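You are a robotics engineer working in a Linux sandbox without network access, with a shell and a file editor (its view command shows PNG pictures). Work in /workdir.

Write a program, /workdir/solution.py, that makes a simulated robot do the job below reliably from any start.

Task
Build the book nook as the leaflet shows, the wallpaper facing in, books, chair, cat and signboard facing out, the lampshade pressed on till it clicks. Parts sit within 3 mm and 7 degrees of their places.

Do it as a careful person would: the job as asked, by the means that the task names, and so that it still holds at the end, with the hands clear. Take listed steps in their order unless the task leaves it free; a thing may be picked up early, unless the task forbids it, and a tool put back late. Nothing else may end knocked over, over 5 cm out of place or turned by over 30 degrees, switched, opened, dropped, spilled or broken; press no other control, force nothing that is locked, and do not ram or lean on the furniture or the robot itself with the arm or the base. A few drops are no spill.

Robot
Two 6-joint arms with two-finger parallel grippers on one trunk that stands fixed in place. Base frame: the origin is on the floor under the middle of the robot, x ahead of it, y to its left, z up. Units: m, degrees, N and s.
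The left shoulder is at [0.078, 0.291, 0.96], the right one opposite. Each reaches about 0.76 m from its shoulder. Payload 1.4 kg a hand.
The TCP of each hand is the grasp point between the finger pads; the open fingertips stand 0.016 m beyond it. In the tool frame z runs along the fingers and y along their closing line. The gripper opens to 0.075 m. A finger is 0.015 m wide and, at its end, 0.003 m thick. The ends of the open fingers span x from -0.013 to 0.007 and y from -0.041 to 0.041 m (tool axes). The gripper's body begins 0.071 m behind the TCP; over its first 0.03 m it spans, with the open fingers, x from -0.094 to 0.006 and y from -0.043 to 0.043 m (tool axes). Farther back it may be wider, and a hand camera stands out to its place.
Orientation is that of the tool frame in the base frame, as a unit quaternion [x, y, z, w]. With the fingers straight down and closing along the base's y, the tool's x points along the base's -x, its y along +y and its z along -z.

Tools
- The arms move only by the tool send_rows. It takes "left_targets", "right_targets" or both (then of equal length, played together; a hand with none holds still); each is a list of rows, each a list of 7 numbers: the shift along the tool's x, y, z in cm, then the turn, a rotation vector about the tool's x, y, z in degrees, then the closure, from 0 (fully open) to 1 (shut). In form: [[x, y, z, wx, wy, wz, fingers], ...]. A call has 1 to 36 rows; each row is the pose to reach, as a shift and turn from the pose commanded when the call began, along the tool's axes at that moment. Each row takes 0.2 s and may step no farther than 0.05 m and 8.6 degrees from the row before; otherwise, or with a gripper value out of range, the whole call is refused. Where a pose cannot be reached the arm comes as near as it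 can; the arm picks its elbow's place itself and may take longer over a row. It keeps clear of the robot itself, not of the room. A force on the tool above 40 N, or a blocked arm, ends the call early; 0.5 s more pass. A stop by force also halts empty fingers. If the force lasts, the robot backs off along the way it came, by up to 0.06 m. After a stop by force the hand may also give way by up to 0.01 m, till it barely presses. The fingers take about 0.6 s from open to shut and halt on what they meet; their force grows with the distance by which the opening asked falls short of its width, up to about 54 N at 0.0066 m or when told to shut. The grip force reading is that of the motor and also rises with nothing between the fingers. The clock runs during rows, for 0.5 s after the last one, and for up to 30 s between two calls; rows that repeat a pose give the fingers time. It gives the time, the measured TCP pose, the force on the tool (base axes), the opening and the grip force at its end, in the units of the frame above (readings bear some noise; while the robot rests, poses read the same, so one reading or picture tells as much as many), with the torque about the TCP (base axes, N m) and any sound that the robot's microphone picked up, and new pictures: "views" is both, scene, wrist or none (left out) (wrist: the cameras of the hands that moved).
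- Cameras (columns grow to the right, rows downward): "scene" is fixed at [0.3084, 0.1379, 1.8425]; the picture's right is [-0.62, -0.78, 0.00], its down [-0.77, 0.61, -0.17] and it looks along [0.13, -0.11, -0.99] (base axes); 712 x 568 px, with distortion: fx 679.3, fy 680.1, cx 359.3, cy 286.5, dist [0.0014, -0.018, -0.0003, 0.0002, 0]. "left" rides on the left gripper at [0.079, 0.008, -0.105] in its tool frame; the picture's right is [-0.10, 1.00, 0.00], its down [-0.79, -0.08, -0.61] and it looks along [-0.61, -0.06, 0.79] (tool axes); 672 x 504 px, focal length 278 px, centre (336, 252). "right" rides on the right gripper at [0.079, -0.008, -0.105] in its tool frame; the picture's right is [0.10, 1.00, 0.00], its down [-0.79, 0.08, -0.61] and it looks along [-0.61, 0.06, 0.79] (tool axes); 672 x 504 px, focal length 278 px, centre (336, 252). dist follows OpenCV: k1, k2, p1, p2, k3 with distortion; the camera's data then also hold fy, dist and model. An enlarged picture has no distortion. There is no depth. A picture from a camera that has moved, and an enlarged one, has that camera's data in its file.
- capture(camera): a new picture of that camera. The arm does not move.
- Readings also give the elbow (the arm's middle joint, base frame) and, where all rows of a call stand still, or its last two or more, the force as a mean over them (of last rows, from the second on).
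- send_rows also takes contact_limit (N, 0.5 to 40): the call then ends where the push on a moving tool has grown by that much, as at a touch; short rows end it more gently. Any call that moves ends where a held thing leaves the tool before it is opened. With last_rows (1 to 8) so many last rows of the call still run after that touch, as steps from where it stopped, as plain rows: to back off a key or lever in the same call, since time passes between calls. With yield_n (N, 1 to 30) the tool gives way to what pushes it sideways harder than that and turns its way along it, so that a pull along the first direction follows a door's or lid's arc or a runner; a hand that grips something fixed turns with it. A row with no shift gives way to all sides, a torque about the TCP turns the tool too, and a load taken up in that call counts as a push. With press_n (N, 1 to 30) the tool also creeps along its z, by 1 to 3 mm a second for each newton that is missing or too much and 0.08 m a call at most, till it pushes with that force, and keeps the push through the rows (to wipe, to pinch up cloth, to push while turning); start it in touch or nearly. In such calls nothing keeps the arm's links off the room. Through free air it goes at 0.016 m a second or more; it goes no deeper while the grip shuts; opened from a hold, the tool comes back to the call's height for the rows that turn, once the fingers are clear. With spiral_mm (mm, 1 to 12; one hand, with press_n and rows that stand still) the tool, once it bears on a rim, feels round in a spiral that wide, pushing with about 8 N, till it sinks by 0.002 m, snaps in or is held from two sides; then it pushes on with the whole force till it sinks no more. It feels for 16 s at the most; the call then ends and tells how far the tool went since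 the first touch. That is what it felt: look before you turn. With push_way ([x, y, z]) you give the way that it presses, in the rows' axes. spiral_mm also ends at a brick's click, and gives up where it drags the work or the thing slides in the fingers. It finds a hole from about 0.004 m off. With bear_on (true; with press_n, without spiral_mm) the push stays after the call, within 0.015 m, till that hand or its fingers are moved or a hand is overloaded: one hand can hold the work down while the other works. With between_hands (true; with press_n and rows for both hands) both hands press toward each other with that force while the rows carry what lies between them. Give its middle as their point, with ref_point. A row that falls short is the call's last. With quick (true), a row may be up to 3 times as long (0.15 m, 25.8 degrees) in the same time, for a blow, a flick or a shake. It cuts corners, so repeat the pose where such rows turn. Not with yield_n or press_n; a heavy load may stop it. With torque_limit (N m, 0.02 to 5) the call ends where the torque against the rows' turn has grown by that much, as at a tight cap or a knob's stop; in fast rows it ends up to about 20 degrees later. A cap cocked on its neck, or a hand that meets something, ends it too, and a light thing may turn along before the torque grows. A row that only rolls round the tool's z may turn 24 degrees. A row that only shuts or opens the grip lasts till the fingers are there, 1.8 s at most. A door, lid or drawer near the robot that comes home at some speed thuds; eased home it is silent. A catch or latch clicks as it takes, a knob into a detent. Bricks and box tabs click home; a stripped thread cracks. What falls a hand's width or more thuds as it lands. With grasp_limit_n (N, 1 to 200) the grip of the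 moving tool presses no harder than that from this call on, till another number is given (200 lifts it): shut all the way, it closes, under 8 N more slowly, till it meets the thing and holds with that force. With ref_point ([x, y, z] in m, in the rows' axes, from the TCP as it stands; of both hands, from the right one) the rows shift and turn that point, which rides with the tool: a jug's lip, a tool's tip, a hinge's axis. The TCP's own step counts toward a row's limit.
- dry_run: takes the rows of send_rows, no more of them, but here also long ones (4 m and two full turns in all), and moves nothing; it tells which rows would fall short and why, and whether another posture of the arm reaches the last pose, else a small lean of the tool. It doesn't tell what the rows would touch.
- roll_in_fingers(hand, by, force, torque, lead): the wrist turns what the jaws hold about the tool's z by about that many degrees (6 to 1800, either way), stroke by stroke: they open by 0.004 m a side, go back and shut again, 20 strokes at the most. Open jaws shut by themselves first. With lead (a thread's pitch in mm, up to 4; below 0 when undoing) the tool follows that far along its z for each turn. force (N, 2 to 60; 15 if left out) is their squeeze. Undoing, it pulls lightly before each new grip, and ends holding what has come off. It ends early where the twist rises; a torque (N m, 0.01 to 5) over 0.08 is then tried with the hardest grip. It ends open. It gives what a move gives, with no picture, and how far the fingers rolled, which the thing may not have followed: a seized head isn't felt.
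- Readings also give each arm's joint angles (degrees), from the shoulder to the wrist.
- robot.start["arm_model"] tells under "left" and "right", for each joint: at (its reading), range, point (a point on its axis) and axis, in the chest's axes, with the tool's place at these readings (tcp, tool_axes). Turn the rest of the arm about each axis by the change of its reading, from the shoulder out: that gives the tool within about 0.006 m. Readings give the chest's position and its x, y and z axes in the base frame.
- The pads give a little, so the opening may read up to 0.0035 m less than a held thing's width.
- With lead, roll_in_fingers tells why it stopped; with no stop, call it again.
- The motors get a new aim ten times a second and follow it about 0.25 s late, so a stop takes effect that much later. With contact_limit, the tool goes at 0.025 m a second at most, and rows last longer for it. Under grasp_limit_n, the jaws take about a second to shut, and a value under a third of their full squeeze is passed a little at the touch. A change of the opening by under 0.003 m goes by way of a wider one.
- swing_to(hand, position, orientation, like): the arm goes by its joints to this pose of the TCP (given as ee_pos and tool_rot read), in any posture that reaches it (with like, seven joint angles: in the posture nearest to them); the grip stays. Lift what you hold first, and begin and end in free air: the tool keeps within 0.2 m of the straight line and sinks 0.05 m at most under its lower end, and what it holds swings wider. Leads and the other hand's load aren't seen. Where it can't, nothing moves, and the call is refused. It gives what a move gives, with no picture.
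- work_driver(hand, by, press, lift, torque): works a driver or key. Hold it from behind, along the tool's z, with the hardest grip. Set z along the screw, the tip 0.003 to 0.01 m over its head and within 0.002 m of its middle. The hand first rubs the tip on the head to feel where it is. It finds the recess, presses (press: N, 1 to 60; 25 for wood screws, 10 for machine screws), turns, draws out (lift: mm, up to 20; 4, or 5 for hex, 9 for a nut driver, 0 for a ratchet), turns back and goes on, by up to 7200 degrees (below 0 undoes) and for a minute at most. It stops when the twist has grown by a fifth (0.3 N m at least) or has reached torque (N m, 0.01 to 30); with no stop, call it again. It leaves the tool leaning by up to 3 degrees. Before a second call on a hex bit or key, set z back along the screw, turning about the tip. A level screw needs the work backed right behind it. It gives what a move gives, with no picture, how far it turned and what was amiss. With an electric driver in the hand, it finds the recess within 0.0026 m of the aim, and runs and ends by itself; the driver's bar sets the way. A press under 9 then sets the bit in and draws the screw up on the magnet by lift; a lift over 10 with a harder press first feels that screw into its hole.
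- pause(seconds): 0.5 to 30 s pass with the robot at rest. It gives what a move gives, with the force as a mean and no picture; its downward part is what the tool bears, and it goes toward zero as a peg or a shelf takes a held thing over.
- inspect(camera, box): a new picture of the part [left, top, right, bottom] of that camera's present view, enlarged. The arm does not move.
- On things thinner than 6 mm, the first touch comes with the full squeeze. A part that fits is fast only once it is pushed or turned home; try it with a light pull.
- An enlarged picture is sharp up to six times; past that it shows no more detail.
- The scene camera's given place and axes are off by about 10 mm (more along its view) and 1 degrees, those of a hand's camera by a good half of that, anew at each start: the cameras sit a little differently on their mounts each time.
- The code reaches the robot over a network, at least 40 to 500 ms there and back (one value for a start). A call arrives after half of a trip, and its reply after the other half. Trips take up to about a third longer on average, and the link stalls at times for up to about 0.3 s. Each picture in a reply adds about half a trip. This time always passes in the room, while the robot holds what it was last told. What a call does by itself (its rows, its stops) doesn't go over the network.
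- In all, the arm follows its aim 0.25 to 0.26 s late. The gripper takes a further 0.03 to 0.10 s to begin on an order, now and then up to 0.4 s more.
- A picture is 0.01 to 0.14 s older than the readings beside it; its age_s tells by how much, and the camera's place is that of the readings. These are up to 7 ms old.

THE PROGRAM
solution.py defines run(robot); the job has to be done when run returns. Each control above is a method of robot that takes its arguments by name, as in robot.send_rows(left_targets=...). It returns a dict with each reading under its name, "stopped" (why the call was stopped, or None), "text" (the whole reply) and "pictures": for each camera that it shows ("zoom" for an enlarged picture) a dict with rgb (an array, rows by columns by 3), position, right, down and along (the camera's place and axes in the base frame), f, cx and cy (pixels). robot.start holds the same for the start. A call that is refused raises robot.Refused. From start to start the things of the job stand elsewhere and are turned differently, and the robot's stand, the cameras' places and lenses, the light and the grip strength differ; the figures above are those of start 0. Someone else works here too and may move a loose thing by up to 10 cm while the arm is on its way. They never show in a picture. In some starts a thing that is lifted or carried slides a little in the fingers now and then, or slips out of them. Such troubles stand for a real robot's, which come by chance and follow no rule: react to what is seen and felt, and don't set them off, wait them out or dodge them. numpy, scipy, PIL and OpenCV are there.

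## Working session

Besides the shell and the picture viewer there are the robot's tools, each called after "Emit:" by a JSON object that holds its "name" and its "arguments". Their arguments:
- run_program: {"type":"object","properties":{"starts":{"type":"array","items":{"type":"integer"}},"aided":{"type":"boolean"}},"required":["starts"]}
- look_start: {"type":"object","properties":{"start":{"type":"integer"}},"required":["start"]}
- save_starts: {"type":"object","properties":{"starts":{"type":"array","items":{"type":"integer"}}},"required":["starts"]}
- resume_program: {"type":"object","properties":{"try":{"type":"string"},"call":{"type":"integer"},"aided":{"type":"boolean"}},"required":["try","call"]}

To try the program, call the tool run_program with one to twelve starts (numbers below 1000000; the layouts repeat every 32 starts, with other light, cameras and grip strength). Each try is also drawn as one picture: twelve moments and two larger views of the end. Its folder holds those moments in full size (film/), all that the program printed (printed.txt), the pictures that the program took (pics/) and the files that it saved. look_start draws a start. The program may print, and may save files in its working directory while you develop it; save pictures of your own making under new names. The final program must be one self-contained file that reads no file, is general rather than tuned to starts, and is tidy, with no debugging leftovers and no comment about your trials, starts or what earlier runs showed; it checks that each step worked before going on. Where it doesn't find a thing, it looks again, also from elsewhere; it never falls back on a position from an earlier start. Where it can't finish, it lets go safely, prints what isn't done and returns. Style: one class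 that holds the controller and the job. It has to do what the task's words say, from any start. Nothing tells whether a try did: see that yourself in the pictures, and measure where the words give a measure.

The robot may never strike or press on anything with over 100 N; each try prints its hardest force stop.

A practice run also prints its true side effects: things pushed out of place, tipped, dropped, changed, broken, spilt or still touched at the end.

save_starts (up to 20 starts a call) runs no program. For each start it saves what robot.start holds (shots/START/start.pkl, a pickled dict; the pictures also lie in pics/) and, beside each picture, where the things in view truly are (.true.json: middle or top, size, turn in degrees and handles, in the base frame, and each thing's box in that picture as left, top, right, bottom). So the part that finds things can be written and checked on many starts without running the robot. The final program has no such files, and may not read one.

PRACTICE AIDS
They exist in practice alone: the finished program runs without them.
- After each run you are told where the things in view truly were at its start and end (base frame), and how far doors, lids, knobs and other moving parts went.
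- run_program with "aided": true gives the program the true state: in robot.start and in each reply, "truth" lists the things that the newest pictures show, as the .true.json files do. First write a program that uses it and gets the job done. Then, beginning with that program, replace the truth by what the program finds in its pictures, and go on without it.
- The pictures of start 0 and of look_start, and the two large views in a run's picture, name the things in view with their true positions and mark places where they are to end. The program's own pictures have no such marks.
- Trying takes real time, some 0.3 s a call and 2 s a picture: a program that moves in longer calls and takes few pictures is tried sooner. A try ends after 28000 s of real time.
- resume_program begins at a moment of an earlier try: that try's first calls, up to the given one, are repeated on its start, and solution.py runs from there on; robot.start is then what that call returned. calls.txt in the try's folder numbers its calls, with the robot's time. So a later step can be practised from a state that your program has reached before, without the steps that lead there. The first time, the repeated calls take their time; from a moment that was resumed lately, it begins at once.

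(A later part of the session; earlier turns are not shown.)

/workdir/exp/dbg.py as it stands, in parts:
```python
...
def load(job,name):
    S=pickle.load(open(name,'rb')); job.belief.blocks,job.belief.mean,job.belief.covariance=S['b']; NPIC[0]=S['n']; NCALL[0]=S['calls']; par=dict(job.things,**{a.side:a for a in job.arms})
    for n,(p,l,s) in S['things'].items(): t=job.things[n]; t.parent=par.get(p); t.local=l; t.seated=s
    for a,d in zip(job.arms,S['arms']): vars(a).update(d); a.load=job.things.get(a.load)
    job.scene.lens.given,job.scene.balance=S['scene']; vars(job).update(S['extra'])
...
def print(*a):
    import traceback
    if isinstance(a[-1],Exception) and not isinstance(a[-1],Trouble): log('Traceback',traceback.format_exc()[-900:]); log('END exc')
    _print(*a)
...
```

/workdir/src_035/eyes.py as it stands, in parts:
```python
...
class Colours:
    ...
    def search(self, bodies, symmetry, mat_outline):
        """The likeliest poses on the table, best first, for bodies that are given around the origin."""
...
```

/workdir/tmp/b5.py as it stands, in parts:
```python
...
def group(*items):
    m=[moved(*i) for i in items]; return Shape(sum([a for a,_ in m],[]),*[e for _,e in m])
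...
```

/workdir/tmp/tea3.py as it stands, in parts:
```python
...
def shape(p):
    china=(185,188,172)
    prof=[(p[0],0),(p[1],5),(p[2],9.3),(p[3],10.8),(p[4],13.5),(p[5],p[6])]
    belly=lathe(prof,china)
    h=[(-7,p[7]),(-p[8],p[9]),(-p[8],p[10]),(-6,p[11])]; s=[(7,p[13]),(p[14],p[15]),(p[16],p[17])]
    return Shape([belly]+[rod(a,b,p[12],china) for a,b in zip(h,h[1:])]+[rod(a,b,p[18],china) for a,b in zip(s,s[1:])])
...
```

Emit:
{"name": "run_program", "arguments": {"starts": [14,15,16,17,18,19,20,21]}}

```text
start 14: the program ran to its end; ended at 69 s after 79 calls; force stops 0; side effects: none; picture: runs/036_start14/film.png
truly, at the start (base frame, m): model floor middle [0.513, 0.038, 0.75], turned 92.0 degrees; model bookshelf middle [0.48, -0.347, 0.757], turned 70.0 degrees; model bookshelf middle [0.467, -0.139, 0.757], turned 49.0 degrees; model bookshelf middle [0.555, -0.308, 0.757], turned -52.0 degrees; model armchair middle [0.531, -0.106, 0.761], turned 179.0 degrees; model pot plant middle [0.603, -0.231, 0.752], turned 35.0 degrees; model lamp stand middle [0.382, -0.106, 0.773], turned -72.0 degrees; model footstool middle [0.341, -0.198, 0.747], turned 105.0 degrees; model table leg middle [0.351, -0.357, 0.754], turned 172.0 degrees; model table disc middle [0.475, -0.235, 0.747], turned 101.0 degrees; model teapot middle [0.522, -0.234, 0.748], turned -132.0 degrees; model window wall middle [0.565, 0.234, 0.809], turned -114.0 degrees; model picture wall middle [0.526, 0.251, 0.813], turned -114.0 degrees; model clock wall middle [0.488, 0.269, 0.813], turned -114.0 degrees; model signboard middle [0.38, 0.366, 0.762], turned -91.0 degrees; model railing middle [0.377, 0.26, 0.762], turned -91.0 degrees
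truly, at the end (base frame, m): model floor middle [0.513, 0.038, 0.75], turned 92.0 degrees; model bookshelf middle [0.48, -0.347, 0.757], turned 70.0 degrees; model bookshelf middle [0.467, -0.139, 0.757], turned 49.0 degrees; model bookshelf middle [0.555, -0.308, 0.757], turned -52.0 degrees; model armchair middle [0.531, -0.106, 0.761], turned 179.0 degrees; model pot plant middle [0.603, -0.231, 0.752], turned 35.0 degrees; model lamp stand middle [0.382, -0.106, 0.773], turned -72.0 degrees; model footstool middle [0.341, -0.198, 0.747], turned 105.0 degrees; model table leg middle [0.351, -0.357, 0.754], turned 172.0 degrees; model table disc middle [0.475, -0.235, 0.747], turned 101.0 degrees; model teapot middle [0.522, -0.234, 0.748], turned -132.0 degrees; model window wall middle [0.565, 0.234, 0.809], turned -114.0 degrees; model picture wall middle [0.526, 0.251, 0.813], turned -114.0 degrees; model clock wall middle [0.488, 0.269, 0.813], turned -114.0 degrees; model signboard middle [0.38, 0.366, 0.762], turned -91.0 degrees; model railing middle [0.377, 0.26, 0.762], turned -91.0 degrees
Trouble: the floor plate cannot be seen well enough
Not done: red shelf, green shelf, blue shelf, pot plant, lamp stand, lampshade, armchair, footstool, table leg, table disc, teapot, railing, cat, window wall, picture wall, clock wall, back beam, front beam, signboard.
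seated 0

start 15: the program ran to its end; ended at 1451 s after 744 calls; force stops 0; side effects: none; picture: runs/036_start15/film.png
truly, at the start (base frame, m): model floor middle [0.518, 0.078, 0.75], turned 101.0 degrees; model bookshelf middle [0.604, -0.229, 0.757], turned -112.0 degrees; model bookshelf middle [0.546, -0.09, 0.757], turned 67.0 degrees; model bookshelf middle [0.557, -0.355, 0.757], turned 161.0 degrees; model armchair middle [0.618, -0.071, 0.761], turned 82.0 degrees; model pot plant middle [0.412, -0.253, 0.752], turned -4.0 degrees; model lamp stand middle [0.44, -0.3, 0.773], turned -16.0 degrees; model footstool middle [0.36, -0.28, 0.747], turned -31.0 degrees; model table leg middle [0.541, -0.235, 0.754], turned 64.0 degrees; model table disc middle [0.475, -0.238, 0.747], turned -18.0 degrees; model teapot middle [0.488, -0.114, 0.748], turned -6.0 degrees; model window wall middle [0.591, 0.283, 0.809], turned -96.0 degrees; model picture wall middle [0.549, 0.288, 0.813], turned -96.0 degrees; model clock wall middle [0.507, 0.292, 0.813], turned -96.0 degrees; model signboard middle [0.42, 0.424, 0.762], turned -104.0 degrees; model railing middle [0.394, 0.321, 0.762], turned -104.0 degrees
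truly, at the end (base frame, m): model floor middle [0.369, 0.001, 0.75], turned 94.0 degrees; model bookshelf middle [0.339, -0.041, 0.775], turned 94.0 degrees; model bookshelf middle [0.359, -0.04, 0.797], turned 95.0 degrees; model bookshelf middle [0.403, -0.036, 0.772], turned 62.0 degrees; model armchair middle [0.353, 0.02, 0.776], turned 95.0 degrees; model pot plant middle [0.51, 0.004, 0.752], turned 155.0 degrees; model lamp stand middle [0.334, 0.131, 0.751], turned 110.0 degrees; model footstool middle [0.395, 0.023, 0.762], turned -42.0 degrees; model table leg middle [0.379, -0.026, 0.769], turned -54.0 degrees; model table disc middle [0.379, -0.026, 0.786], turned -54.0 degrees; model teapot middle [0.38, -0.026, 0.796], turned 99.0 degrees; model window wall middle [0.313, -0.002, 0.811], turned 94.0 degrees; model picture wall middle [0.519, 0.132, 0.808], turned 149.0 degrees; model clock wall middle [0.51, 0.286, 0.814], turned -152.0 degrees; model signboard middle [0.418, 0.424, 0.762], turned -104.0 degrees; model railing middle [0.426, 0.043, 0.763], turned 94.0 degrees
Trouble: the floor is not where it was
Trouble: the floor is not where it was
Trouble: the floor is not where it was
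Trouble: the floor is not where it was
Trouble: the floor is not where it was
Trouble: the floor is not where it was
Trouble: the floor is not where it was
Trouble: the floor is not where it was
Trouble: the floor is not where it was
Trouble: the wall rack is not where it was
Not done: picture wall, clock wall, back beam, front beam, signboard.
seated 14

start 16: the program ran to its end; ended at 1051 s after 562 calls; force stops 0; side effects: none; picture: runs/036_start16/film.png
truly, at the start (base frame, m): model floor middle [0.537, 0.036, 0.75], turned -94.0 degrees; model bookshelf middle [0.352, -0.24, 0.757], turned 9.0 degrees; model bookshelf middle [0.527, -0.215, 0.757], turned -83.0 degrees; model bookshelf middle [0.584, -0.288, 0.757], turned 175.0 degrees; model armchair middle [0.389, -0.332, 0.761], turned 119.0 degrees; model pot plant middle [0.622, -0.116, 0.752], turned 147.0 degrees; model lamp stand middle [0.428, -0.152, 0.773], turned 72.0 degrees; model footstool middle [0.578, -0.183, 0.747], turned 63.0 degrees; model table leg middle [0.489, -0.12, 0.754], turned 157.0 degrees; model table disc middle [0.465, -0.313, 0.747], turned 129.0 degrees; model teapot middle [0.585, -0.237, 0.748], turned -14.0 degrees; model window wall middle [0.551, 0.273, 0.809], turned -89.0 degrees; model picture wall middle [0.509, 0.272, 0.813], turned -89.0 degrees; model clock wall middle [0.467, 0.271, 0.813], turned -89.0 degrees; model signboard middle [0.391, 0.372, 0.762], turned -100.0 degrees; model railing middle [0.372, 0.268, 0.762], turned -100.0 degrees
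truly, at the end (base frame, m): model floor middle [0.418, 0.048, 0.75], turned 26.0 degrees; model bookshelf middle [0.365, 0.069, 0.772], turned 26.0 degrees; model bookshelf middle [0.365, 0.069, 0.802], turned 26.0 degrees; model bookshelf middle [0.365, 0.07, 0.832], turned 26.0 degrees; model armchair middle [0.429, 0.069, 0.776], turned 26.0 degrees; model pot plant middle [0.365, 0.07, 0.857], turned -173.0 degrees; model lamp stand middle [0.449, 0.11, 0.788], turned 113.0 degrees; model table disc middle [0.396, 0.028, 0.786], turned -147.0 degrees; model teapot middle [0.396, 0.027, 0.796], turned 27.0 degrees; model window wall middle [0.391, 0.101, 0.81], turned 26.0 degrees; model picture wall middle [0.351, 0.014, 0.815], turned 116.0 degrees; model clock wall middle [0.485, 0.081, 0.814], turned -64.0 degrees; model signboard middle [0.437, 0.006, 0.892], turned 27.0 degrees; model railing middle [0.478, 0.011, 0.763], turned 26.0 degrees; model cat middle [0.393, -0.016, 0.771], turned 26.0 degrees; model roof beam middle [0.398, 0.088, 0.88], turned 27.0 degrees
Trouble: the back beam is not where it was
The book nook is built.
seated 19

start 17: the program ran to its end; ended at 1134 s after 703 calls; force stops 0; side effects: none; picture: runs/036_start17/film.png
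truly, at the start (base frame, m): model floor middle [0.581, 0.016, 0.75], turned -95.0 degrees; model bookshelf middle [0.501, -0.257, 0.757], turned -69.0 degrees; model bookshelf middle [0.562, -0.157, 0.757], turned 162.0 degrees; model bookshelf middle [0.394, -0.163, 0.757], turned 34.0 degrees; model armchair middle [0.62, -0.336, 0.761], turned 137.0 degrees; model pot plant middle [0.538, -0.107, 0.752], turned -175.0 degrees; model lamp stand middle [0.688, -0.353, 0.773], turned 49.0 degrees; model footstool middle [0.407, -0.228, 0.747], turned 179.0 degrees; model table leg middle [0.501, -0.181, 0.754], turned -76.0 degrees; model table disc middle [0.434, -0.324, 0.747], turned 157.0 degrees; model teapot middle [0.516, -0.341, 0.748], turned -45.0 degrees; model window wall middle [0.608, 0.215, 0.809], turned -128.0 degrees; model picture wall middle [0.575, 0.241, 0.813], turned -128.0 degrees; model clock wall middle [0.542, 0.267, 0.813], turned -128.0 degrees; model signboard middle [0.408, 0.363, 0.762], turned -91.0 degrees; model railing middle [0.407, 0.257, 0.762], turned -91.0 degrees
truly, at the end (base frame, m): model floor middle [0.431, -0.012, 0.75], turned -83.0 degrees; model bookshelf middle [0.469, 0.03, 0.772], turned -83.0 degrees; model bookshelf middle [0.469, 0.031, 0.802], turned -83.0 degrees; model bookshelf middle [0.469, 0.031, 0.832], turned -83.0 degrees; model armchair middle [0.447, -0.031, 0.776], turned -83.0 degrees; model pot plant middle [0.469, 0.031, 0.857], turned -140.0 degrees; model lamp stand middle [0.48, -0.063, 0.788], turned 70.0 degrees; model footstool middle [0.406, -0.036, 0.762], turned -55.0 degrees; model table leg middle [0.42, 0.014, 0.769], turned 123.0 degrees; model table disc middle [0.42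, 0.014, 0.786], turned 161.0 degrees; model teapot middle [0.42, 0.014, 0.796], turned -83.0 degrees; model window wall middle [0.491, -0.005, 0.81], turned -83.0 degrees; model picture wall middle [0.421, 0.062, 0.814], turned 7.0 degrees; model clock wall middle [0.44, -0.087, 0.815], turned -173.0 degrees; model signboard middle [0.386, -0.019, 0.893], turned -82.0 degrees; model railing middle [0.376, -0.058, 0.763], turned -82.0 degrees
Trouble: the clock wall has moved
The book nook is built.
seated 19

start 18: the program ran to its end; ended at 1065 s after 608 calls; force stops 0; side effects: none; picture: runs/036_start18/film.png
truly, at the start (base frame, m): model floor middle [0.559, 0.099, 0.75], turned -95.0 degrees; model bookshelf middle [0.498, -0.259, 0.757], turned -89.0 degrees; model bookshelf middle [0.393, -0.177, 0.757], turned -85.0 degrees; model bookshelf middle [0.539, -0.043, 0.757], turned 148.0 degrees; model armchair middle [0.493, -0.134, 0.761], turned -157.0 degrees; model pot plant middle [0.595, -0.31, 0.752], turned -56.0 degrees; model lamp stand middle [0.439, -0.117, 0.773], turned -135.0 degrees; model footstool middle [0.624, -0.164, 0.747], turned 67.0 degrees; model table leg middle [0.511, -0.199, 0.754], turned 71.0 degrees; model table disc middle [0.727, -0.242, 0.747], turned -2.0 degrees; model teapot middle [0.64, -0.232, 0.748], turned 123.0 degrees; model window wall middle [0.601, 0.294, 0.809], turned -92.0 degrees; model picture wall middle [0.559, 0.296, 0.813], turned -92.0 degrees; model clock wall middle [0.517, 0.297, 0.813], turned -92.0 degrees; model signboard middle [0.43, 0.434, 0.762], turned -87.0 degrees; model railing middle [0.436, 0.328, 0.762], turned -87.0 degrees
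truly, at the end (base frame, m): model floor middle [0.447, 0.093, 0.75], turned -83.0 degrees; model bookshelf middle [0.485, 0.136, 0.772], turned -82.0 degrees; model bookshelf middle [0.484, 0.136, 0.802], turned -82.0 degrees; model bookshelf middle [0.485, 0.136, 0.832], turned -83.0 degrees; model armchair middle [0.463, 0.075, 0.776], turned -83.0 degrees; model pot plant middle [0.484, 0.136, 0.857], turned -3.0 degrees; model lamp stand middle [0.496, 0.042, 0.788], turned -127.0 degrees; model footstool middle [0.422, 0.069, 0.762], turned 105.0 degrees; model table leg middle [0.436, 0.119, 0.769], turned 108.0 degrees; model table disc middle [0.436, 0.119, 0.786], turned -10.0 degrees; model teapot middle [0.436, 0.119, 0.796], turned -83.0 degrees; model window wall middle [0.507, 0.101, 0.81], turned -83.0 degrees; model picture wall middle [0.437, 0.167, 0.815], turned 7.0 degrees; model clock wall middle [0.456, 0.018, 0.814], turned -173.0 degrees; model signboard middle [0.401, 0.087, 0.892], turned -82.0 degrees; model railing middle [0.392, 0.048, 0.763], turned -83.0 degrees
The book nook is built.
seated 19

start 19: the program ran to its end; ended at 694 s after 349 calls; force stops 0; side effects: none; picture: runs/036_start19/film.png
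truly, at the start (base frame, m): model floor middle [0.564, 0.217, 0.75], turned -1.0 degrees; model bookshelf middle [0.624, 0.086, 0.757], turned -123.0 degrees; model bookshelf middle [0.43, 0.044, 0.757], turned -160.0 degrees; model bookshelf middle [0.523, -0.089, 0.757], turned -153.0 degrees; model armchair middle [0.545, 0.089, 0.761], turned -165.0 degrees; model pot plant middle [0.353, 0.023, 0.752], turned -139.0 degrees; model lamp stand middle [0.597, 0.021, 0.773], turned 179.0 degrees; model footstool middle [0.366, -0.169, 0.747], turned 21.0 degrees; model table leg middle [0.415, -0.138, 0.754], turned -145.0 degrees; model table disc middle [0.418, -0.022, 0.747], turned -126.0 degrees; model teapot middle [0.604, -0.12, 0.748], turned 127.0 degrees; model window wall middle [0.544, 0.39, 0.809], turned -92.0 degrees; model picture wall middle [0.502, 0.391, 0.813], turned -92.0 degrees; model clock wall middle [0.46, 0.393, 0.813], turned -92.0 degrees; model signboard middle [0.374, 0.48, 0.762], turned -93.0 degrees; model railing middle [0.368, 0.374, 0.762], turned -93.0 degrees
truly, at the end (base frame, m): model floor middle [0.423, 0.18, 0.75], turned -66.0 degrees; model bookshelf middle [0.446, 0.232, 0.772], turned -66.0 degrees; model bookshelf middle [0.446, 0.232, 0.802], turned -66.0 degrees; model bookshelf middle [0.445, 0.232, 0.832], turned -65.0 degrees; model armchair middle [0.442, 0.586, 0.761], turned -59.0 degrees; model pot plant middle [0.445, 0.232, 0.857], turned -100.0 degrees; model lamp stand middle [0.491, 0.075, 0.751], turned -36.0 degrees; model footstool middle [0.366, -0.169, 0.747], turned 21.0 degrees; model table leg middle [0.415, -0.138, 0.754], turned -145.0 degrees; model table disc middle [0.418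, -0.022, 0.747], turned -126.0 degrees; model teapot middle [0.604, -0.12, 0.748], turned 127.0 degrees; model window wall middle [0.544, 0.39, 0.809], turned -92.0 degrees; model picture wall middle [0.502, 0.391, 0.813], turned -92.0 degrees; model clock wall middle [0.46, 0.393, 0.813], turned -92.0 degrees; model signboard middle [0.374, 0.48, 0.762], turned -93.0 degrees; model railing middle [0.368, 0.374, 0.762], turned -93.0 degrees
Trouble: the right arm stopped: stopped in row 9 (right hand): the arm was blocked; the commanded pose is now the measured one
Trouble: the lampshade is not in its seat
Trouble: the lampshade is not where it was
Trouble: the lampshade is not where it was
Trouble: the lampshade is not where it was
Trouble: the lampshade is not where it was
Trouble: the lampshade is not where it was
Trouble: the lampshade is not where it was
Trouble: the lampshade is not where it was
Not done: lampshade, armchair, footstool, table leg, table disc, teapot, railing, cat, window wall, picture wall, clock wall, back beam, front beam, signboard.
seated 5

start 20: the program ran to its end; ended at 1097 s after 542 calls; force stops 0; side effects: none; picture: runs/036_start20/film.png
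truly, at the start (base frame, m): model floor middle [0.514, 0.078, 0.75], turned -80.0 degrees; model bookshelf middle [0.575, -0.101, 0.757], turned -165.0 degrees; model bookshelf middle [0.451, -0.157, 0.757], turned 31.0 degrees; model bookshelf middle [0.416, -0.069, 0.757], turned 61.0 degrees; model armchair middle [0.688, -0.216, 0.761], turned 121.0 degrees; model lamp stand middle [0.476, -0.054, 0.773], turned -5.0 degrees; model footstool middle [0.346, -0.077, 0.747], turned 106.0 degrees; model table leg middle [0.449, -0.271, 0.754], turned 125.0 degrees; model table disc middle [0.533, -0.197, 0.747], turned -15.0 degrees; model teapot middle [0.492, -0.29, 0.748], turned 24.0 degrees; model window wall middle [0.579, 0.276, 0.809], turned -127.0 degrees; model picture wall middle [0.545, 0.301, 0.813], turned -127.0 degrees; model clock wall middle [0.512, 0.327, 0.813], turned -127.0 degrees; model signboard middle [0.376, 0.398, 0.762], turned -86.0 degrees; model railing middle [0.383, 0.292, 0.762], turned -86.0 degrees; model cat middle [0.388, 0.22, 0.77], turned -86.0 degrees
truly, at the end (base frame, m): model floor middle [0.391, 0.069, 0.75], turned -80.0 degrees; model bookshelf middle [0.427, 0.114, 0.772], turned -80.0 degrees; model bookshelf middle [0.426, 0.113, 0.802], turned -80.0 degrees; model bookshelf middle [0.427, 0.114, 0.832], turned -80.0 degrees; model armchair middle [0.688, -0.216, 0.761], turned 121.0 degrees; model pot plant middle [0.427, 0.114, 0.857], turned 11.0 degrees; model lamp stand middle [0.442, 0.021, 0.788], turned -10.0 degrees; model footstool middle [0.346, -0.077, 0.747], turned 106.0 degrees; model table leg middle [0.449, -0.271, 0.754], turned 125.0 degrees; model table disc middle [0.533, -0.197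, 0.747], turned -15.0 degrees; model teapot middle [0.492, -0.29, 0.748], turned 24.0 degrees; model window wall middle [0.579, 0.276, 0.809], turned -127.0 degrees; model picture wall middle [0.545, 0.301, 0.813], turned -127.0 degrees; model clock wall middle [0.512, 0.327, 0.813], turned -127.0 degrees; model signboard middle [0.376, 0.398, 0.762], turned -86.0 degrees; model railing middle [0.383, 0.292, 0.762], turned -86.0 degrees
Trouble: the lampshade is not where it was
Trouble: the lampshade cannot be found
Trouble: the lampshade cannot be found
Trouble: the lampshade is out of reach
Trouble: the lampshade is out of reach
Trouble: the lampshade cannot be found
Trouble: the lampshade cannot be found
Trouble: the lampshade cannot be found
Trouble: the lampshade cannot be found
Not done: lampshade, armchair, footstool, table leg, table disc, teapot, railing, cat, window wall, picture wall, clock wall, back beam, front beam, signboard.
seated 5

start 21: the program ran to its end; ended at 17 s after 8 calls; force stops 0; side effects: none; picture: runs/036_start21/film.png
truly, at the start (base frame, m): model floor middle [0.452, 0.078, 0.75], turned -89.0 degrees; model bookshelf middle [0.356, -0.282, 0.757], turned 116.0 degrees; model bookshelf middle [0.287, -0.107, 0.757], turned -107.0 degrees; model bookshelf middle [0.348, -0.202, 0.757], turned -66.0 degrees; model armchair middle [0.589, -0.29, 0.761], turned 179.0 degrees; model pot plant middle [0.51, -0.329, 0.752], turned 54.0 degrees; model lamp stand middle [0.514, -0.07, 0.773], turned -34.0 degrees; model footstool middle [0.454, -0.267, 0.747], turned -137.0 degrees; model table leg middle [0.565, -0.11, 0.754], turned 165.0 degrees; model table disc middle [0.505, -0.211, 0.747],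 turned 136.0 degrees; model teapot middle [0.414, -0.04, 0.748], turned -91.0 degrees; model window wall middle [0.563, 0.285, 0.809], turned -101.0 degrees; model picture wall middle [0.521, 0.293, 0.813], turned -101.0 degrees; model clock wall middle [0.48, 0.301, 0.813], turned -101.0 degrees; model signboard middle [0.377, 0.422, 0.762], turned -82.0 degrees; model railing middle [0.392, 0.317, 0.762], turned -82.0 degrees
truly, at the end (base frame, m): model floor middle [0.452, 0.078, 0.75], turned -89.0 degrees; model bookshelf middle [0.356, -0.282, 0.757], turned 116.0 degrees; model bookshelf middle [0.287, -0.107, 0.757], turned -107.0 degrees; model bookshelf middle [0.348, -0.202, 0.757], turned -66.0 degrees; model armchair middle [0.589, -0.29, 0.761], turned 179.0 degrees; model pot plant middle [0.51, -0.329, 0.752], turned 54.0 degrees; model lamp stand middle [0.514, -0.07, 0.773], turned -34.0 degrees; model footstool middle [0.454, -0.267, 0.747], turned -137.0 degrees; model table leg middle [0.565, -0.11, 0.754], turned 165.0 degrees; model table disc middle [0.505, -0.211, 0.747], turned 136.0 degrees; model teapot middle [0.414, -0.04, 0.748], turned -91.0 degrees; model window wall middle [0.563, 0.285, 0.809], turned -101.0 degrees; model picture wall middle [0.521, 0.293, 0.813], turned -101.0 degrees; model clock wall middle [0.48, 0.301, 0.813], turned -101.0 degrees; model signboard middle [0.377, 0.422, 0.762], turned -82.0 degrees; model railing middle [0.392, 0.317, 0.762], turned -82.0 degrees
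Trouble: the floor plate cannot be seen well enough
Not done: red shelf, green shelf, blue shelf, pot plant, lamp stand, lampshade, armchair, footstool, table leg, table disc, teapot, railing, cat, window wall, picture wall, clock wall, back beam, front beam, signboard.
seated 0
```

```bash
cd /workdir; python3 tmp/sum.py 036 | sed 's/\[.[a-z].*$//' ; wc -l tmp/stress2.txt; grep -v " ok " tmp/stress2.txt | cut -c1-220; grep -c MID tmp/stress2.txt
```

```text
14 !floor plate cannot be seen well enough c79 p75 | END t13 c79 p75 cpu34 rss247 [
15 stow front | stow back | slide floor@93 | red she:3 | green s:5 | blue sh:5 | pot pla:3 | lamp st:3 | lampsha:3 | stow armchair | armchai:3 | watch | footsto:4 | watch | table l:5 | table d:3 | watch | teapot:3 | railing:3 | cat:3 | slide wall@406 | window :5 | !floor is not where it was c480 p189 | !floor is not where it was c490 p193 | !floor is not where it was c518 p200 | watch | watch | !floor is not where it was c619 p224 | !floor is not where it was c627 p227 | !floor is not where it was c635 p230 | !floor is not where it was c643 p233 | !floor is not where it was c651 p236 | !floor is not where it was c659 p239 | !wall rack is not where it was c736 p256 | stow picture | END t1451 c744 p258 cpu110 rss
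16 stow front | !back beam is not where it was c79 p44 | stow back | slide floor@100 | watch | red she:3 | watch | green s:3 | blue sh:3 | watch | pot pla:3 | lamp st:3 | watch | lampsha:3 | watch | armchai:3 | watch | watch | footsto:9 | watch | table l:3 | table d:3 | teapot:3 | railing:3 | cat:3 | window :8 | picture:3 | clock w:3 | back be:4 | front b:3 | signboa:3 | END t1050 c562 p212 cpu83 rss2
17 stow front | stow back | slide floor@97 | red she:3 | green s:3 | blue sh:4 | pot pla:3 | lamp st:3 | lampsha:3 | stow armchair | armchai:3 | footsto:3 | table l:3 | table d:3 | watch | teapot:8 | railing:3 | cat:3 | slide wall@398 | window :5 | picture:3 | slide wall@472 | slide wall@493 | slide wall@510 | !clock wall has moved c512 p197 | slide wall@515 | slide wall@526 | slide wall@538 | slide wall@549 | slide wall@561 | slide wall@572 | slide wall@583 | clock w:5 | back be:3 | watch | front b:9 | signboa:3 | END t1134 c703 p262 cpu93 rss2
18 stow front | stow back | slide floor@99 | red she:4 | green s:5 | blue sh:7 | watch | pot pla:4 | lamp st:3 | lampsha:3 | armchai:4 | footsto:5 | table l:3 | table d:3 | watch | watch | teapot:13 | railing:4 | cat:3 | slide wall@444 | window :3 | picture:4 | slide wall@504 | clock w:5 | back be:3 | front b:3 | signboa:3 | END t1065 c608 p228 cpu84 rss2
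19 stow front | stow back | stow armchair | slide floor@118 | red she:3 | green s:5 | blue sh:3 | pot pla:4 | lamp st:3 | !right arm stopped: stopped in row 9 (right hand): arm was blocked c254 p105 | !lampshade is not in its seat c274 p111 | lampsha:3 NOT [-0.    0.01 -0.    0.    0.   -0.  ] | !lampshade is not where it was c283 p116 | !lampshade is not where it was c294 p122 | !lampshade is not where it was c305 p128 | !lampshade is not where it was c315 p133 | !lampshade is not where it was c326 p139 | !lampshade is not where it was c336 p144 | !lampshade is not where it was c347 p150 | END t694 c349 p150 cpu59 rss20
20 stow front | stow back | slide floor@118 | red she:3 | green s:4 | blue sh:3 | pot pla:3 | lamp st:3 | !lampshade is not where it was c237 p109 | !lampshade cannot be found c284 p143 | !lampshade cannot be found c323 p170 | !lampshade is out of reach c348 p186 | !lampshade is out of reach c391 p215 | !lampshade cannot be found c427 p238 | !lampshade cannot be found c459 p257 | !lampshade cannot be found c501 p286 | !lampshade cannot be found c541 p311 | END t1096 c542 p311 cpu110 rss
21 !floor plate cannot be seen well enough c8 p4 | END t12 c8 p4 cpu7 rss197 
176 tmp/stress2.txt
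S141 41 FAIL ['the teapot is out of reach'] steps 20 sim 280s cpu 29s -93 -92 stows 3 slides flo  | MOVED pot plant | MOVED table leg
5
```

```bash
cd /workdir; cut -c1-170 runs/036_start21/log.txt | head -30; echo ....; cut -c1-170 runs/036_start14/log.txt | grep -v "^      fit" | head -50
```

```text
> survey t12 c4 cpu1
      fit p2 s leaflet 0.05 n46 d [ 0.7  3.2 -1.5  0.5 -0.1 -0.5] sd [32.7 17.8 15.3  1.   0.9  2.7] 0.0s
    recognise leaflet 0.0539 [ 655.4 -313.7  740.    54.5]
> survey t12 c6 cpu3
> survey t12 c7 cpu5
!! TROUBLE the floor plate cannot be seen well enough t12 c8 p4
END t12 c8 p4 cpu7 rss197 ['red shelf', 'green shelf', 'blue shelf', 'pot plant', 'lamp stand', 'lampshade', 'armchair', 'footstool', 'table leg', 'table disc', 'teapot',
....
> survey t13 c4 cpu1
    recognise floor 0.664 [522.9  22.4 755.    0.7]
    recognise floor 0.319 [514.4 218.  755.  171.7]
    recognise floor 0.316 [540.6 308.2 755.   84.2]
    recognise floor 0.38 [506.9 137.2 755.  -88.9]
    recognise wall rack 0.488 [536.5 206.4 755.  -92.8]
    recognise wall rack 0.472 [ 427.8  201.5  755.  -101.5]
    recognise wall rack 0.507 [ 543.8  276.2  755.  -104.5]
    recognise wall rack 0.312 [386.4 -16.8 755.  -79.6]
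    recognise leaflet 1.44 [686.6 -60.8 740.  -79.9]
    recognise small rack 1.58 [379.8 283.1 755.  -91.7]
    recognise back beam 1.57 [353.9  18.9 740.   85.2]
    recognise front beam 1.59 [401.7   7.3 740.   89.7]
    recognise armchair 0.866 [ 462.1  -35.2  740.  -178.3]
    recognise armchair 0.643 [ 513.4  -33.6  740.  -178.4]
    recognise armchair 0.636 [ 481.7  -34.6  740.  -178.4]
    recognise armchair 0.668 [569.4 -28.7 740.  -88.5]
    recognise blue shelf 1.48 [ 550.5 -313.4  740.   -51.9]
    recognise green shelf 1.48 [ 464.9 -146.8  740.    49.5]
    recognise red shelf 1.39 [ 477.  -352.9  740.    69.7]
    recognise table disc 1.49 [ 472.  -241.7  740.     0.2]
    recognise lampshade 0.466 [611.7 385.1 740.    0. ]
    recognise lampshade 0.531 [603.7 367.4 740.    0. ]
    recognise lampshade 0.461 [619.8 403.3 740.    0. ]
    recognise lampshade 0.45 [576.7 432.5 740.    0. ]
    recognise teapot 1.46 [ 518.3 -241.9  740.  -132.6]
    recognise footstool 1.51 [ 339.1 -205.8  740.     0.1]
    recognise pot plant 1.56 [ 599.  -238.9  740.    -0.1]
    recognise lamp stand 1.39 [ 379.9 -114.   740.     0. ]
    recognise table leg 1.43 [ 348.7 -363.9  740.    -0.1]
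> survey t13 c34 cpu14
    recognise floor 0.66 [522.   24.5 755.    1.9]
    recognise floor 0.67 [516.1 224.4 755.   65.7]
    recognise floor 0.372 [506.8 126.4 755.  -89.1]
    recognise wall rack 1.58 [ 523.   214.8  755.  -114.3]
    recognise leaflet 1.37 [693.8 -42.  740.  -79. ]
    recognise small rack 1.58 [371.3 278.2 755.  -91.4]
    recognise back beam 1.59 [396.1   3.8 740.   90. ]
    recognise front beam 1.58 [347.4  16.4 740.   85.3]
    recognise armchair 0.877 [454.4 -35.5 740.   92.2]
    recognise armchair 0.639 [ 519.2  -36.4  740.  -178.1]
    recognise armchair 0.677 [451.9  35.6 740.   93. ]
    recognise armchair 0.766 [556.6 -38.3 740.  -88.6]
    recognise blue shelf 1.5 [ 548.9 -318.2  740.   -51.6]
    recognise green shelf 1.47 [ 461.6 -149.6  740.    49.4]
    recognise red shelf 1.52 [ 474.8 -357.3  740.    69.9]
    recognise table disc 1.48 [ 469.3 -244.6  740.     0.1]
    recognise lampshade 1.51 [ 403.9 -255.4  740.     0. ]
    recognise teapot 1.52 [ 516.2 -244.5  740.  -132.9]
    recognise footstool 1.55 [ 335.  -208.4  740.     0. ]
```

```bash
cd /workdir; ls runs/036_start21/pics | head; ls runs/036_start14/pics | head -5; python3 - <<'E'
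import cv2,numpy as np,glob
ims=[cv2.imread(sorted(glob.glob(f'/workdir/runs/036_start{s}/pics/*zoom*.png'))[0]) for s in (21,14)]
cv2.imwrite('/workdir/tmp/a.png',np.concatenate(ims,1))
E
cat src/eyes.py
```

```text
000_left.json
000_left.png
000_right.json
000_right.png
000_scene.json
000_scene.png
007_zoom.json
007_zoom.png
008_zoom.json
008_zoom.png
000_left.json
000_left.png
000_right.json
000_right.png
000_scene.json


# ---------------------------------------------------------------- looking

def in_line(eye, targets, bodies):
    """The bodies that may stand before or right behind the targets, seen from the eye."""
    def cone(body):
        to = apply(body.pose, (body.shape.low + body.shape.high) / 2) - eye
        radius, distance = np.linalg.norm(body.shape.high - body.shape.low) / 2, np.linalg.norm(to)
        return to / distance, math.asin(radius / distance) if radius < distance else math.pi

    cones = [cone(target) for target in targets]
    return [body for body in bodies for other, wide in [cone(body)]
            if any(math.acos(np.clip(way @ other, -1, 1)) < width + wide + 0.02 for way, width in cones)]


def blur_of(view, bodies, covariance):
    """By how many pixels bodies may stand off their expected place, with this uncertainty of the first."""
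    root, frame = np.linalg.cholesky(covariance), bodies[0].pose
    corners = np.concatenate([apply(inv(frame) @ body.pose, body.shape.corners) for body in bodies])
    pixels = view.project(apply(frame, corners))
    seen = view.inside(pixels, -150) | ~view.inside(pixels, -150).any()
    shifts = [view.project(apply(frame @ from_vector(0.1 * v), corners)) - pixels for v in root.T]
    return float(np.median(10 * np.sqrt(np.square(shifts).sum((0, 2)))[seen]))


def with_model_error(fit, eye, body, size_error):
    """A fit's evidence and pull, weakened by what the drawn shape may differ from the real one."""
    size = np.linalg.norm(body.shape.high - body.shape.low) / 2
    sight = apply(inv(body.pose), eye)
    error = np.diag(np.r_[np.full(3, 0.1 * MM), np.full(3, 0.12 * MM / size)] ** 2)
    error[:3, :3] += np.outer(sight, sight) * (size_error / size) ** 2
    weaken = np.linalg.inv(np.eye(6) + fit.evidence @ error)
    return weaken @ fit.evidence, weaken @ (fit.evidence + fit.prior) @ fit.vector


def mat_balance(rgb):
    """What has to be added to a picture's log colours to give the mat its own colour."""
    level, balance = logs(rgb[::3, ::3]).reshape(-1, 3), np.zeros(3)
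    for width in (0.15, 0.1, 0.06):
        mat = (np.abs(chroma(level + balance) - chroma(logs(MAT))) < width).all(1) & (level.mean(1) > 4)
        if mat.mean() > 0.02:
            balance = logs(MAT) - np.median(level[mat], 0)
    return balance


def likeness(level, paint, width=0.1, sheens=(0, 20, 50)):
    """How well log colours agree with a paint, lit or shaded, with or without a sheen: from 0 to 1."""
    red, green, blue = np.moveaxis(level, -1, 0)
    bright = (red + green + blue) / 3
    variance = width ** 2 + (3.5 * np.exp(-bright)) ** 2
    misses = [((red - green - r + g) ** 2 + (blue - green - b + g) ** 2) / variance
              + (np.maximum(np.abs(bright - (r + g + b) / 3 + 0.2) - 0.55, 0) / 0.25) ** 2
              for r, g, b in [logs(np.add(paint, sheen)) for sheen in sheens]]
    return np.exp(-0.5 * np.min(misses, 0))


class Colours:
    """Judges by the colours in a view whether bodies stand at a place. What known bodies cover says nothing."""

    def __init__(self, view, known):
        self.view, self.level = view, logs(view.smooth) + view.balance
        self.mat = likeness(self.level, MAT, 0.055, (0,))
        covered = np.zeros(self.mat.shape, np.uint8)
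        for points in [apply(body.pose, solid.points) for body in known for solid in body.shape.solids]:
            if ((points - view.eye) @ view.pose[:3, 2]).max() > 0.02:
                outline = cv2.convexHull(np.int32(np.clip(view.project(points), -2e4, 2e4) + 0.5))
                cv2.fillConvexPoly(covered, outline, 1)
                cv2.polylines(covered, [outline], True, 1, 2)
        self.open = np.pad(1 - covered[1:-1, 1:-1], 1).astype(np.float32)
        self.maps = {}

    def agreement(self, paint):
        """A map that is high where the view has this paint; a paint of -1 is the mat, and of 0 any other."""
        if paint not in self.maps:
            like = likeness(self.level, paint) if paint[0] > 0 else 0.6
            self.maps[paint] = (self.open * (self.mat if paint[0] < 0 else (1 - self.mat) * like)).ravel()
        return self.maps[paint]

    def cells(self, points, motions):
        """The numbers of the pixels that show each point after each motion."""
        view = self.view
        rows = np.float32((inv(view.pose) @ motions)[:, :3].transpose(1, 0, 2)).reshape(-1, 4)
        *sides, depth = rows.dot(np.float32(np.c_[points, np.ones(len(points))].T)).reshape(3, len(motions), -1)
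        column, row = (np.clip(side / np.maximum(depth, 1e-3) * f + centre + 0.5, 0, size - 1).astype(np.int32)
                       for side, f, centre, size in zip(sides, view.f.tolist(), view.centre.tolist(), view.size.tolist()))
        return row * int(view.size[0]) + column

    def template(self, bodies, count):
        """Points on the bodies as the view would show them, with their paints, and on a rim of mat around them."""
        points = np.concatenate([apply(body.pose, body.shape.points) for body in bodies])
        rim = 3 * MM + 0.04 * np.ptp(points, axis=0).max()
        pixels = self.view.project(np.concatenate([points + rim * way for way in np.r_[np.eye(3), -np.eye(3)]]))
        pixels = np.clip(pixels, -self.view.size, 2 * self.view.size)
        area = max(cv2.contourArea(cv2.convexHull(np.float32(pixels))), 1)
        ticks = [np.arange(a, b + 1, math.sqrt(area / (4 * count))) for a, b in zip(pixels.min(0), pixels.max(0))]
        rays = self.view.rays(np.stack(np.meshgrid(*ticks), -1).reshape(-1, 2))
        depth, paints, _ = cast(self.view.eye, rays, bodies)
        grown = cast(self.view.eye, rays, bodies, -rim)[0]
        inner, random = np.isfinite(depth), np.random.default_rng(0)
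        paints, depth = np.where(inner[:, None], np.nan_to_num(paints), -1), np.where(inner, depth, grown)
        some = np.concatenate([random.permutation(np.flatnonzero(k))[:count] for k in (inner, np.isfinite(grown) & ~inner)])
        return self.view.eye + rays[some] * depth[some, None], paints[some]

    def scores(self, bodies, motions=np.eye(4)[None], count=130):
        """For each motion of the bodies: how well the view agrees with them, and the share of them in sight."""
        points, paints = self.template(bodies, count)
        cells, inner = self.cells(points, motions), paints[:, 0] >= 0
        agreed, seen = np.zeros(cells.shape, np.float32), self.open.ravel()[cells]
        for paint in np.unique(paints, axis=0):
            same = (paints == paint).all(1)
            agreed[:, same] = self.agreement(tuple(paint))[cells[:, same]]
        body, rim = (agreed[:, k].sum(1) / (0.85 * seen[:, k].sum(1) + 0.15 * k.sum() + 1e-6) for k in (inner, ~inner))
        return body * (0.35 + 0.65 * rim), seen[:, inner].sum(1) / max(inner.sum(), 1)

    def align(self, bodies, at, covariance, tries=400, rounds=5):
        """The score and the pose, near this one, at which the view agrees best with bodies given around the origin."""
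        random, mean, root = np.random.default_rng(0), np.zeros(6), np.linalg.cholesky(covariance)
        weigh = np.linalg.inv(root).T
        for _ in range(rounds):
            there, vectors = at @ from_vector(mean), mean + random.normal(size=(tries, 6)) @ root.T
            scores = self.scores([Body(body.shape, there @ body.pose) for body in bodies],
                                 at @ from_vectors(vectors) @ inv(there), 150)[0]
            best = np.argsort(0.002 * np.square(vectors @ weigh).sum(1) - scores)[:tries // 16]
            mean, root = vectors[best].mean(0), np.linalg.cholesky(np.cov(vectors[best].T) + 0.2 * root @ root.T)
        return scores[best].mean(), at @ from_vector(mean)

    def search(self, bodies, symmetry, mat_outline):
        """The likeliest poses on the table, best first, for bodies that are given around the origin."""
        points = np.concatenate([apply(body.pose, body.shape.points) for body in bodies])
        size, z = np.ptp(points, axis=0)[:2], TABLE_Z - points[:, 2].min()
        pitch = 1.5 * MM + 0.05 * size.min()
        places = np.stack(np.meshgrid(np.arange(0.2, 0.85, pitch), np.arange(-0.65, 0.8, pitch), z), -1).reshape(-1, 3)
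        places = places[self.view.inside(self.view.project(places)) & (inside(mat_outline, places) > 4 * MM + 0.2 * size.min())]
        if not len(places):
            return []
        core = [(x, y, points[:, 2].mean()) for x, y in itertools.product(np.linspace(-0.24, 0.24, 4) * size.min(), repeat=2)]
        filled = (self.open * (1 - self.mat)).ravel()[self.cells(core, from_vectors(places))].mean(1)
        places, rough, fine = places[filled >= min(0.3, filled.max())], [], []
        middle, step = places.mean(0), 15 * RAD if size.max() < 0.1 else 10 * RAD
        for yaw in np.arange(0, 2 * math.pi / symmetry - 1e-6, step) if symmetry else [0]:
            there = [Body(body.shape, upright(*middle, yaw) @ body.pose) for body in bodies]
            scores = self.scores(there, from_vectors(places - middle), 50)[0]
            rough += [(scores[k], places[k], yaw) for k in np.argsort(-scores)[:100]]
        deviations = spread(1.5 * pitch / MM, 0.01, 0.01, 12 if symmetry else 0.01)
        while rough and len(fine) < 4:
            _, place, yaw = max(rough, key=lambda entry: entry[0])
            fine.append(self.align(bodies, upright(*place, yaw), np.diag(deviations ** 2)))
            rough = [entry for entry in rough if math.dist(entry[1], place) > 0.7 * size.min()]
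        return sorted(fine, key=lambda entry: -entry[0])


def outline_of_mat(view):
    """Corners of the mat, as far as the view shows it."""
    mat = np.uint8(likeness(logs(view.smooth) + view.balance, MAT, 0.06, (0,)) > 0.4)
    _, labels, stats, _ = cv2.connectedComponentsWithStats(cv2.morphologyEx(mat, cv2.MORPH_OPEN, np.ones((5, 5))))
    areas = stats[1:, cv2.CC_STAT_AREA]
    pixels = np.argwhere(np.isin(labels, 1 + np.flatnonzero(areas > 0.08 * areas.max())))[:, ::-1]
    return view.on_level(cv2.convexHull(np.float32(pixels))[:, 0], TABLE_Z)[:, :2]


def inside(outline, points):
    """How far points lie inside a convex outline, seen from above."""
    planes = ConvexHull(outline).equations
    return -(points[..., :2] @ planes[:, :2].T + planes[:, 2]).max(-1)


def books_in_front(view, shelf):
    """Whether the books are at a shelf's -y, judged by the long side that the view shows."""
    side = np.sign(apply(inv(shelf), view.eye)[1])
    points = np.stack(np.meshgrid(np.linspace(-22, 22, 60), side * 9.95, np.linspace(10, 22, 7)), -1)[0] * MM
    level = logs(view.sample(view.project(apply(shelf, points))))
    pattern = np.median(np.abs(level[3:] - level[:-3]).mean((0, 2)))
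    return (pattern > 0.1) == (side < 0)
```

View /workdir/tmp/a.png

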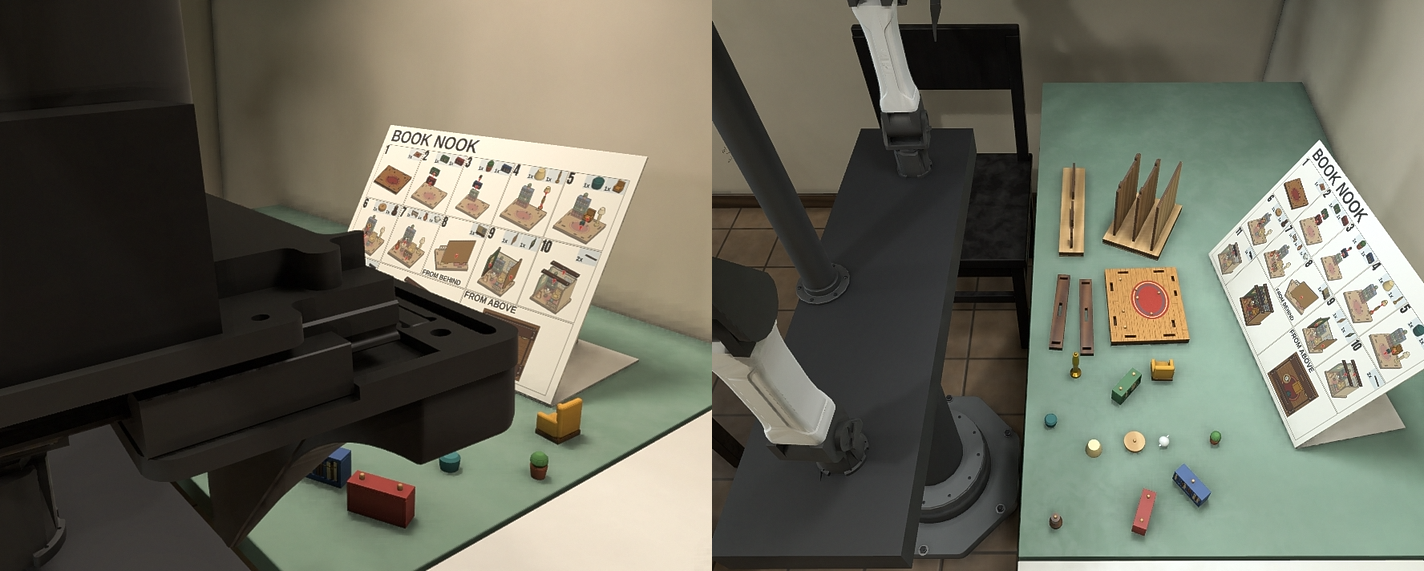

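```bash
cd /workdir; python3 - <<'E'
import json,glob,re,numpy as np,cv2
seen={}
for f in sorted(glob.glob('/workdir/runs/*_start*/pics/000_scene.json')+glob.glob('/workdir/shots/*/pics/000_scene.json')):
    n=int(re.search(r'(?:start|shots/)(\d+)/',f).group(1)); seen[n]=f
np.set_printoptions(precision=2,suppress=True)
ims=[]
for n,f in sorted(seen.items(),key=lambda e:(e[0]%32,e[0])):
    d=json.load(open(f)); im=cv2.imread(f[:-4]+'png'); print(n,n%32,np.array(d['position']),np.array(d['along']),round(d.get('f',d.get('fx',0))),im.shape[:2])
E
```

```text
0 0 [0.31 0.14 1.84] [ 0.13 -0.11 -0.99] 679 (568, 712)
32 0 [0.33 0.09 1.79] [ 0.18 -0.03 -0.98] 657 (568, 712)
1 1 [ 0.28 -0.17  1.8 ] [ 0.16  0.09 -0.98] 508 (568, 712)
33 1 [ 0.15 -0.28  1.75] [ 0.41  0.19 -0.89] 744 (568, 712)
65 1 [ 0.21 -0.12  1.84] [ 0.19  0.1  -0.98] 546 (568, 712)
2 2 [0.3  0.16 1.83] [ 0.15 -0.16 -0.98] 608 (568, 712)
34 2 [0.33 0.23 1.83] [ 0.1  -0.19 -0.98] 603 (568, 712)
66 2 [0.29 0.12 1.83] [ 0.17 -0.13 -0.98] 609 (568, 712)
3 3 [0.2  0.17 1.77] [ 0.19 -0.16 -0.97] 647 (568, 712)
35 3 [ 0.22 -0.04  1.79] [ 0.17  0.   -0.99] 599 (568, 712)
67 3 [ 0.19 -0.2   1.76] [ 0.18  0.24 -0.95] 643 (568, 712)
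4 4 [0.12 0.34 2.11] [ 0.2  -0.25 -0.95] 763 (568, 712)
36 4 [0.3  0.75 1.44] [ 0.12 -0.72 -0.69] 586 (568, 712)
5 5 [ 0.19 -0.03  1.8 ] [ 0.28  0.02 -0.96] 700 (568, 712)
37 5 [0.2  0.75 1.35] [ 0.27 -0.75 -0.61] 662 (568, 712)
69 5 [ 0.21 -0.01  1.82] [ 0.2  -0.09 -0.98] 591 (568, 712)
6 6 [0.1  0.26 2.16] [ 0.27 -0.16 -0.95] 763 (568, 712)
38 6 [ 0.36 -0.38  1.68] [ 0.17  0.47 -0.86] 505 (568, 712)
7 7 [-0.01 -0.67  1.91] [ 0.32  0.5  -0.81] 763 (568, 712)
39 7 [ 0.07 -0.98  1.63] [ 0.32  0.72 -0.62] 763 (568, 712)
8 8 [0.12 0.23 2.14] [ 0.29 -0.2  -0.94] 763 (568, 712)
40 8 [ 0.33 -0.51  1.66] [ 0.28  0.56 -0.78] 680 (568, 712)
9 9 [0.2  0.27 1.76] [ 0.15 -0.28 -0.95] 581 (568, 712)
41 9 [ 0.22 -0.09  1.8 ] [ 0.14  0.09 -0.99] 608 (568, 712)
10 10 [0.23 0.08 1.77] [ 0.2  -0.07 -0.98] 704 (568, 712)
42 10 [ 0.18 -0.63  1.46] [ 0.23  0.69 -0.69] 556 (568, 712)
74 10 [ 0.1  -0.69  1.34] [ 0.39  0.7  -0.6 ] 706 (568, 712)
11 11 [0.34 0.42 1.7 ] [ 0.13 -0.27 -0.95] 633 (568, 712)
43 11 [0.32 0.36 1.78] [ 0.14 -0.2  -0.97] 684 (568, 712)
12 12 [ 0.29 -0.31  1.77] [ 0.14  0.34 -0.93] 582 (568, 712)
13 13 [ 0.22 -0.17  1.78] [ 0.14  0.26 -0.95] 648 (568, 712)
14 14 [ 0.37 -0.63  1.63] [ 0.    0.61 -0.79] 592 (568, 712)
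15 15 [0.04 0.12 2.12] [ 0.31 -0.13 -0.94] 763 (568, 712)
16 16 [0.1  0.62 1.54] [ 0.38 -0.56 -0.73] 668 (568, 712)
17 17 [ 0.14 -0.34  2.05] [ 0.28  0.24 -0.93] 763 (568, 712)
18 18 [ 0.35 -0.16  1.84] [ 0.14  0.15 -0.98] 612 (568, 712)
19 19 [ 0.06 -0.17  2.1 ] [ 0.3   0.19 -0.94] 763 (568, 712)
20 20 [-0.11  0.89  1.63] [ 0.42 -0.66 -0.62] 763 (568, 712)
21 21 [ 0.01 -0.69  1.13] [ 0.57  0.75 -0.32] 742 (568, 712)
```

```bash
cd /workdir; python3 - <<'E'
import cv2,numpy as np,glob,pickle
fs=['/workdir/runs/036_start21/pics/000_scene.png',sorted(glob.glob('/workdir/runs/032_start74/pics/*zoom*.png'))[0],sorted(glob.glob('/workdir/runs/027_start37/pics/*zoom*.png'))[0],sorted(glob.glob('/workdir/runs/036_start20/pics/*zoom*.png'))[0]]
ims=[cv2.imread(f) for f in fs]
cv2.imwrite('/workdir/tmp/a.png',np.concatenate([np.concatenate(ims[:2],1),np.concatenate(ims[2:],1)]))
s=pickle.load(open('/workdir/shots/21/start.pkl','rb')); print(s['arm_model']['left']['range'],s['left_ee_pos'],s['right_ee_pos'])
E
cat runs/036_start21/calls.txt | cut -c1-200; grep -n "rest" src/*.py | cut -c1-200
```

```text
1 1.5 s swing_to
2 6.2 s send_rows
3 7.7 s swing_to
4 12.3 s send_rows
5 12.5 s inspect
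6 13.4 s inspect
7 15.0 s inspect
8 17.0 s inspect
src/arm.py:56:        self.rest = np.array([0.045, 0.535, 1.02, 94 * RAD, 0.05]) * ((1, 1, 1, 1, 1) if left else (1, -1, 1, -1, 1))
src/arm.py:130:        return math.dist(self.pose[:3, 3], self.rest[:3]) < 0.06
src/job.py:402:            self.follow(arm, paced(np.array([state_of(arm.pose, arm), arm.rest]), Room([]), finger_cloud(OPEN)), closure=0.0)
src/job.py:689:                self.move(arm, arm.rest)
src/kit.py:16:def coat(ground, axis, side, *areas, rest=None):
src/kit.py:25:        colour[away] = ground if rest is None else rest(normals[away])
src/kit.py:31:    return coat(ground, 1, -1, *areas, rest=lambda n: np.where(n[:, 1:2] > 0.5, (150, 115, 70), CUT))
src/kit.py:73:    top = box(xs, ys, (-10, 0), coat(colour, 2, 1, *areas, rest=lambda n: CHAR))
src/kit.py:147:    paint = coat((125, 90, 70), 2, 1, *[(slot, UNKNOWN) for slot in slots], rest=lambda n: (60, 42, 32))Traceback (most recent call last):
  File "<stdin>", line 2, in <module>
IndexError: list index out of range
```

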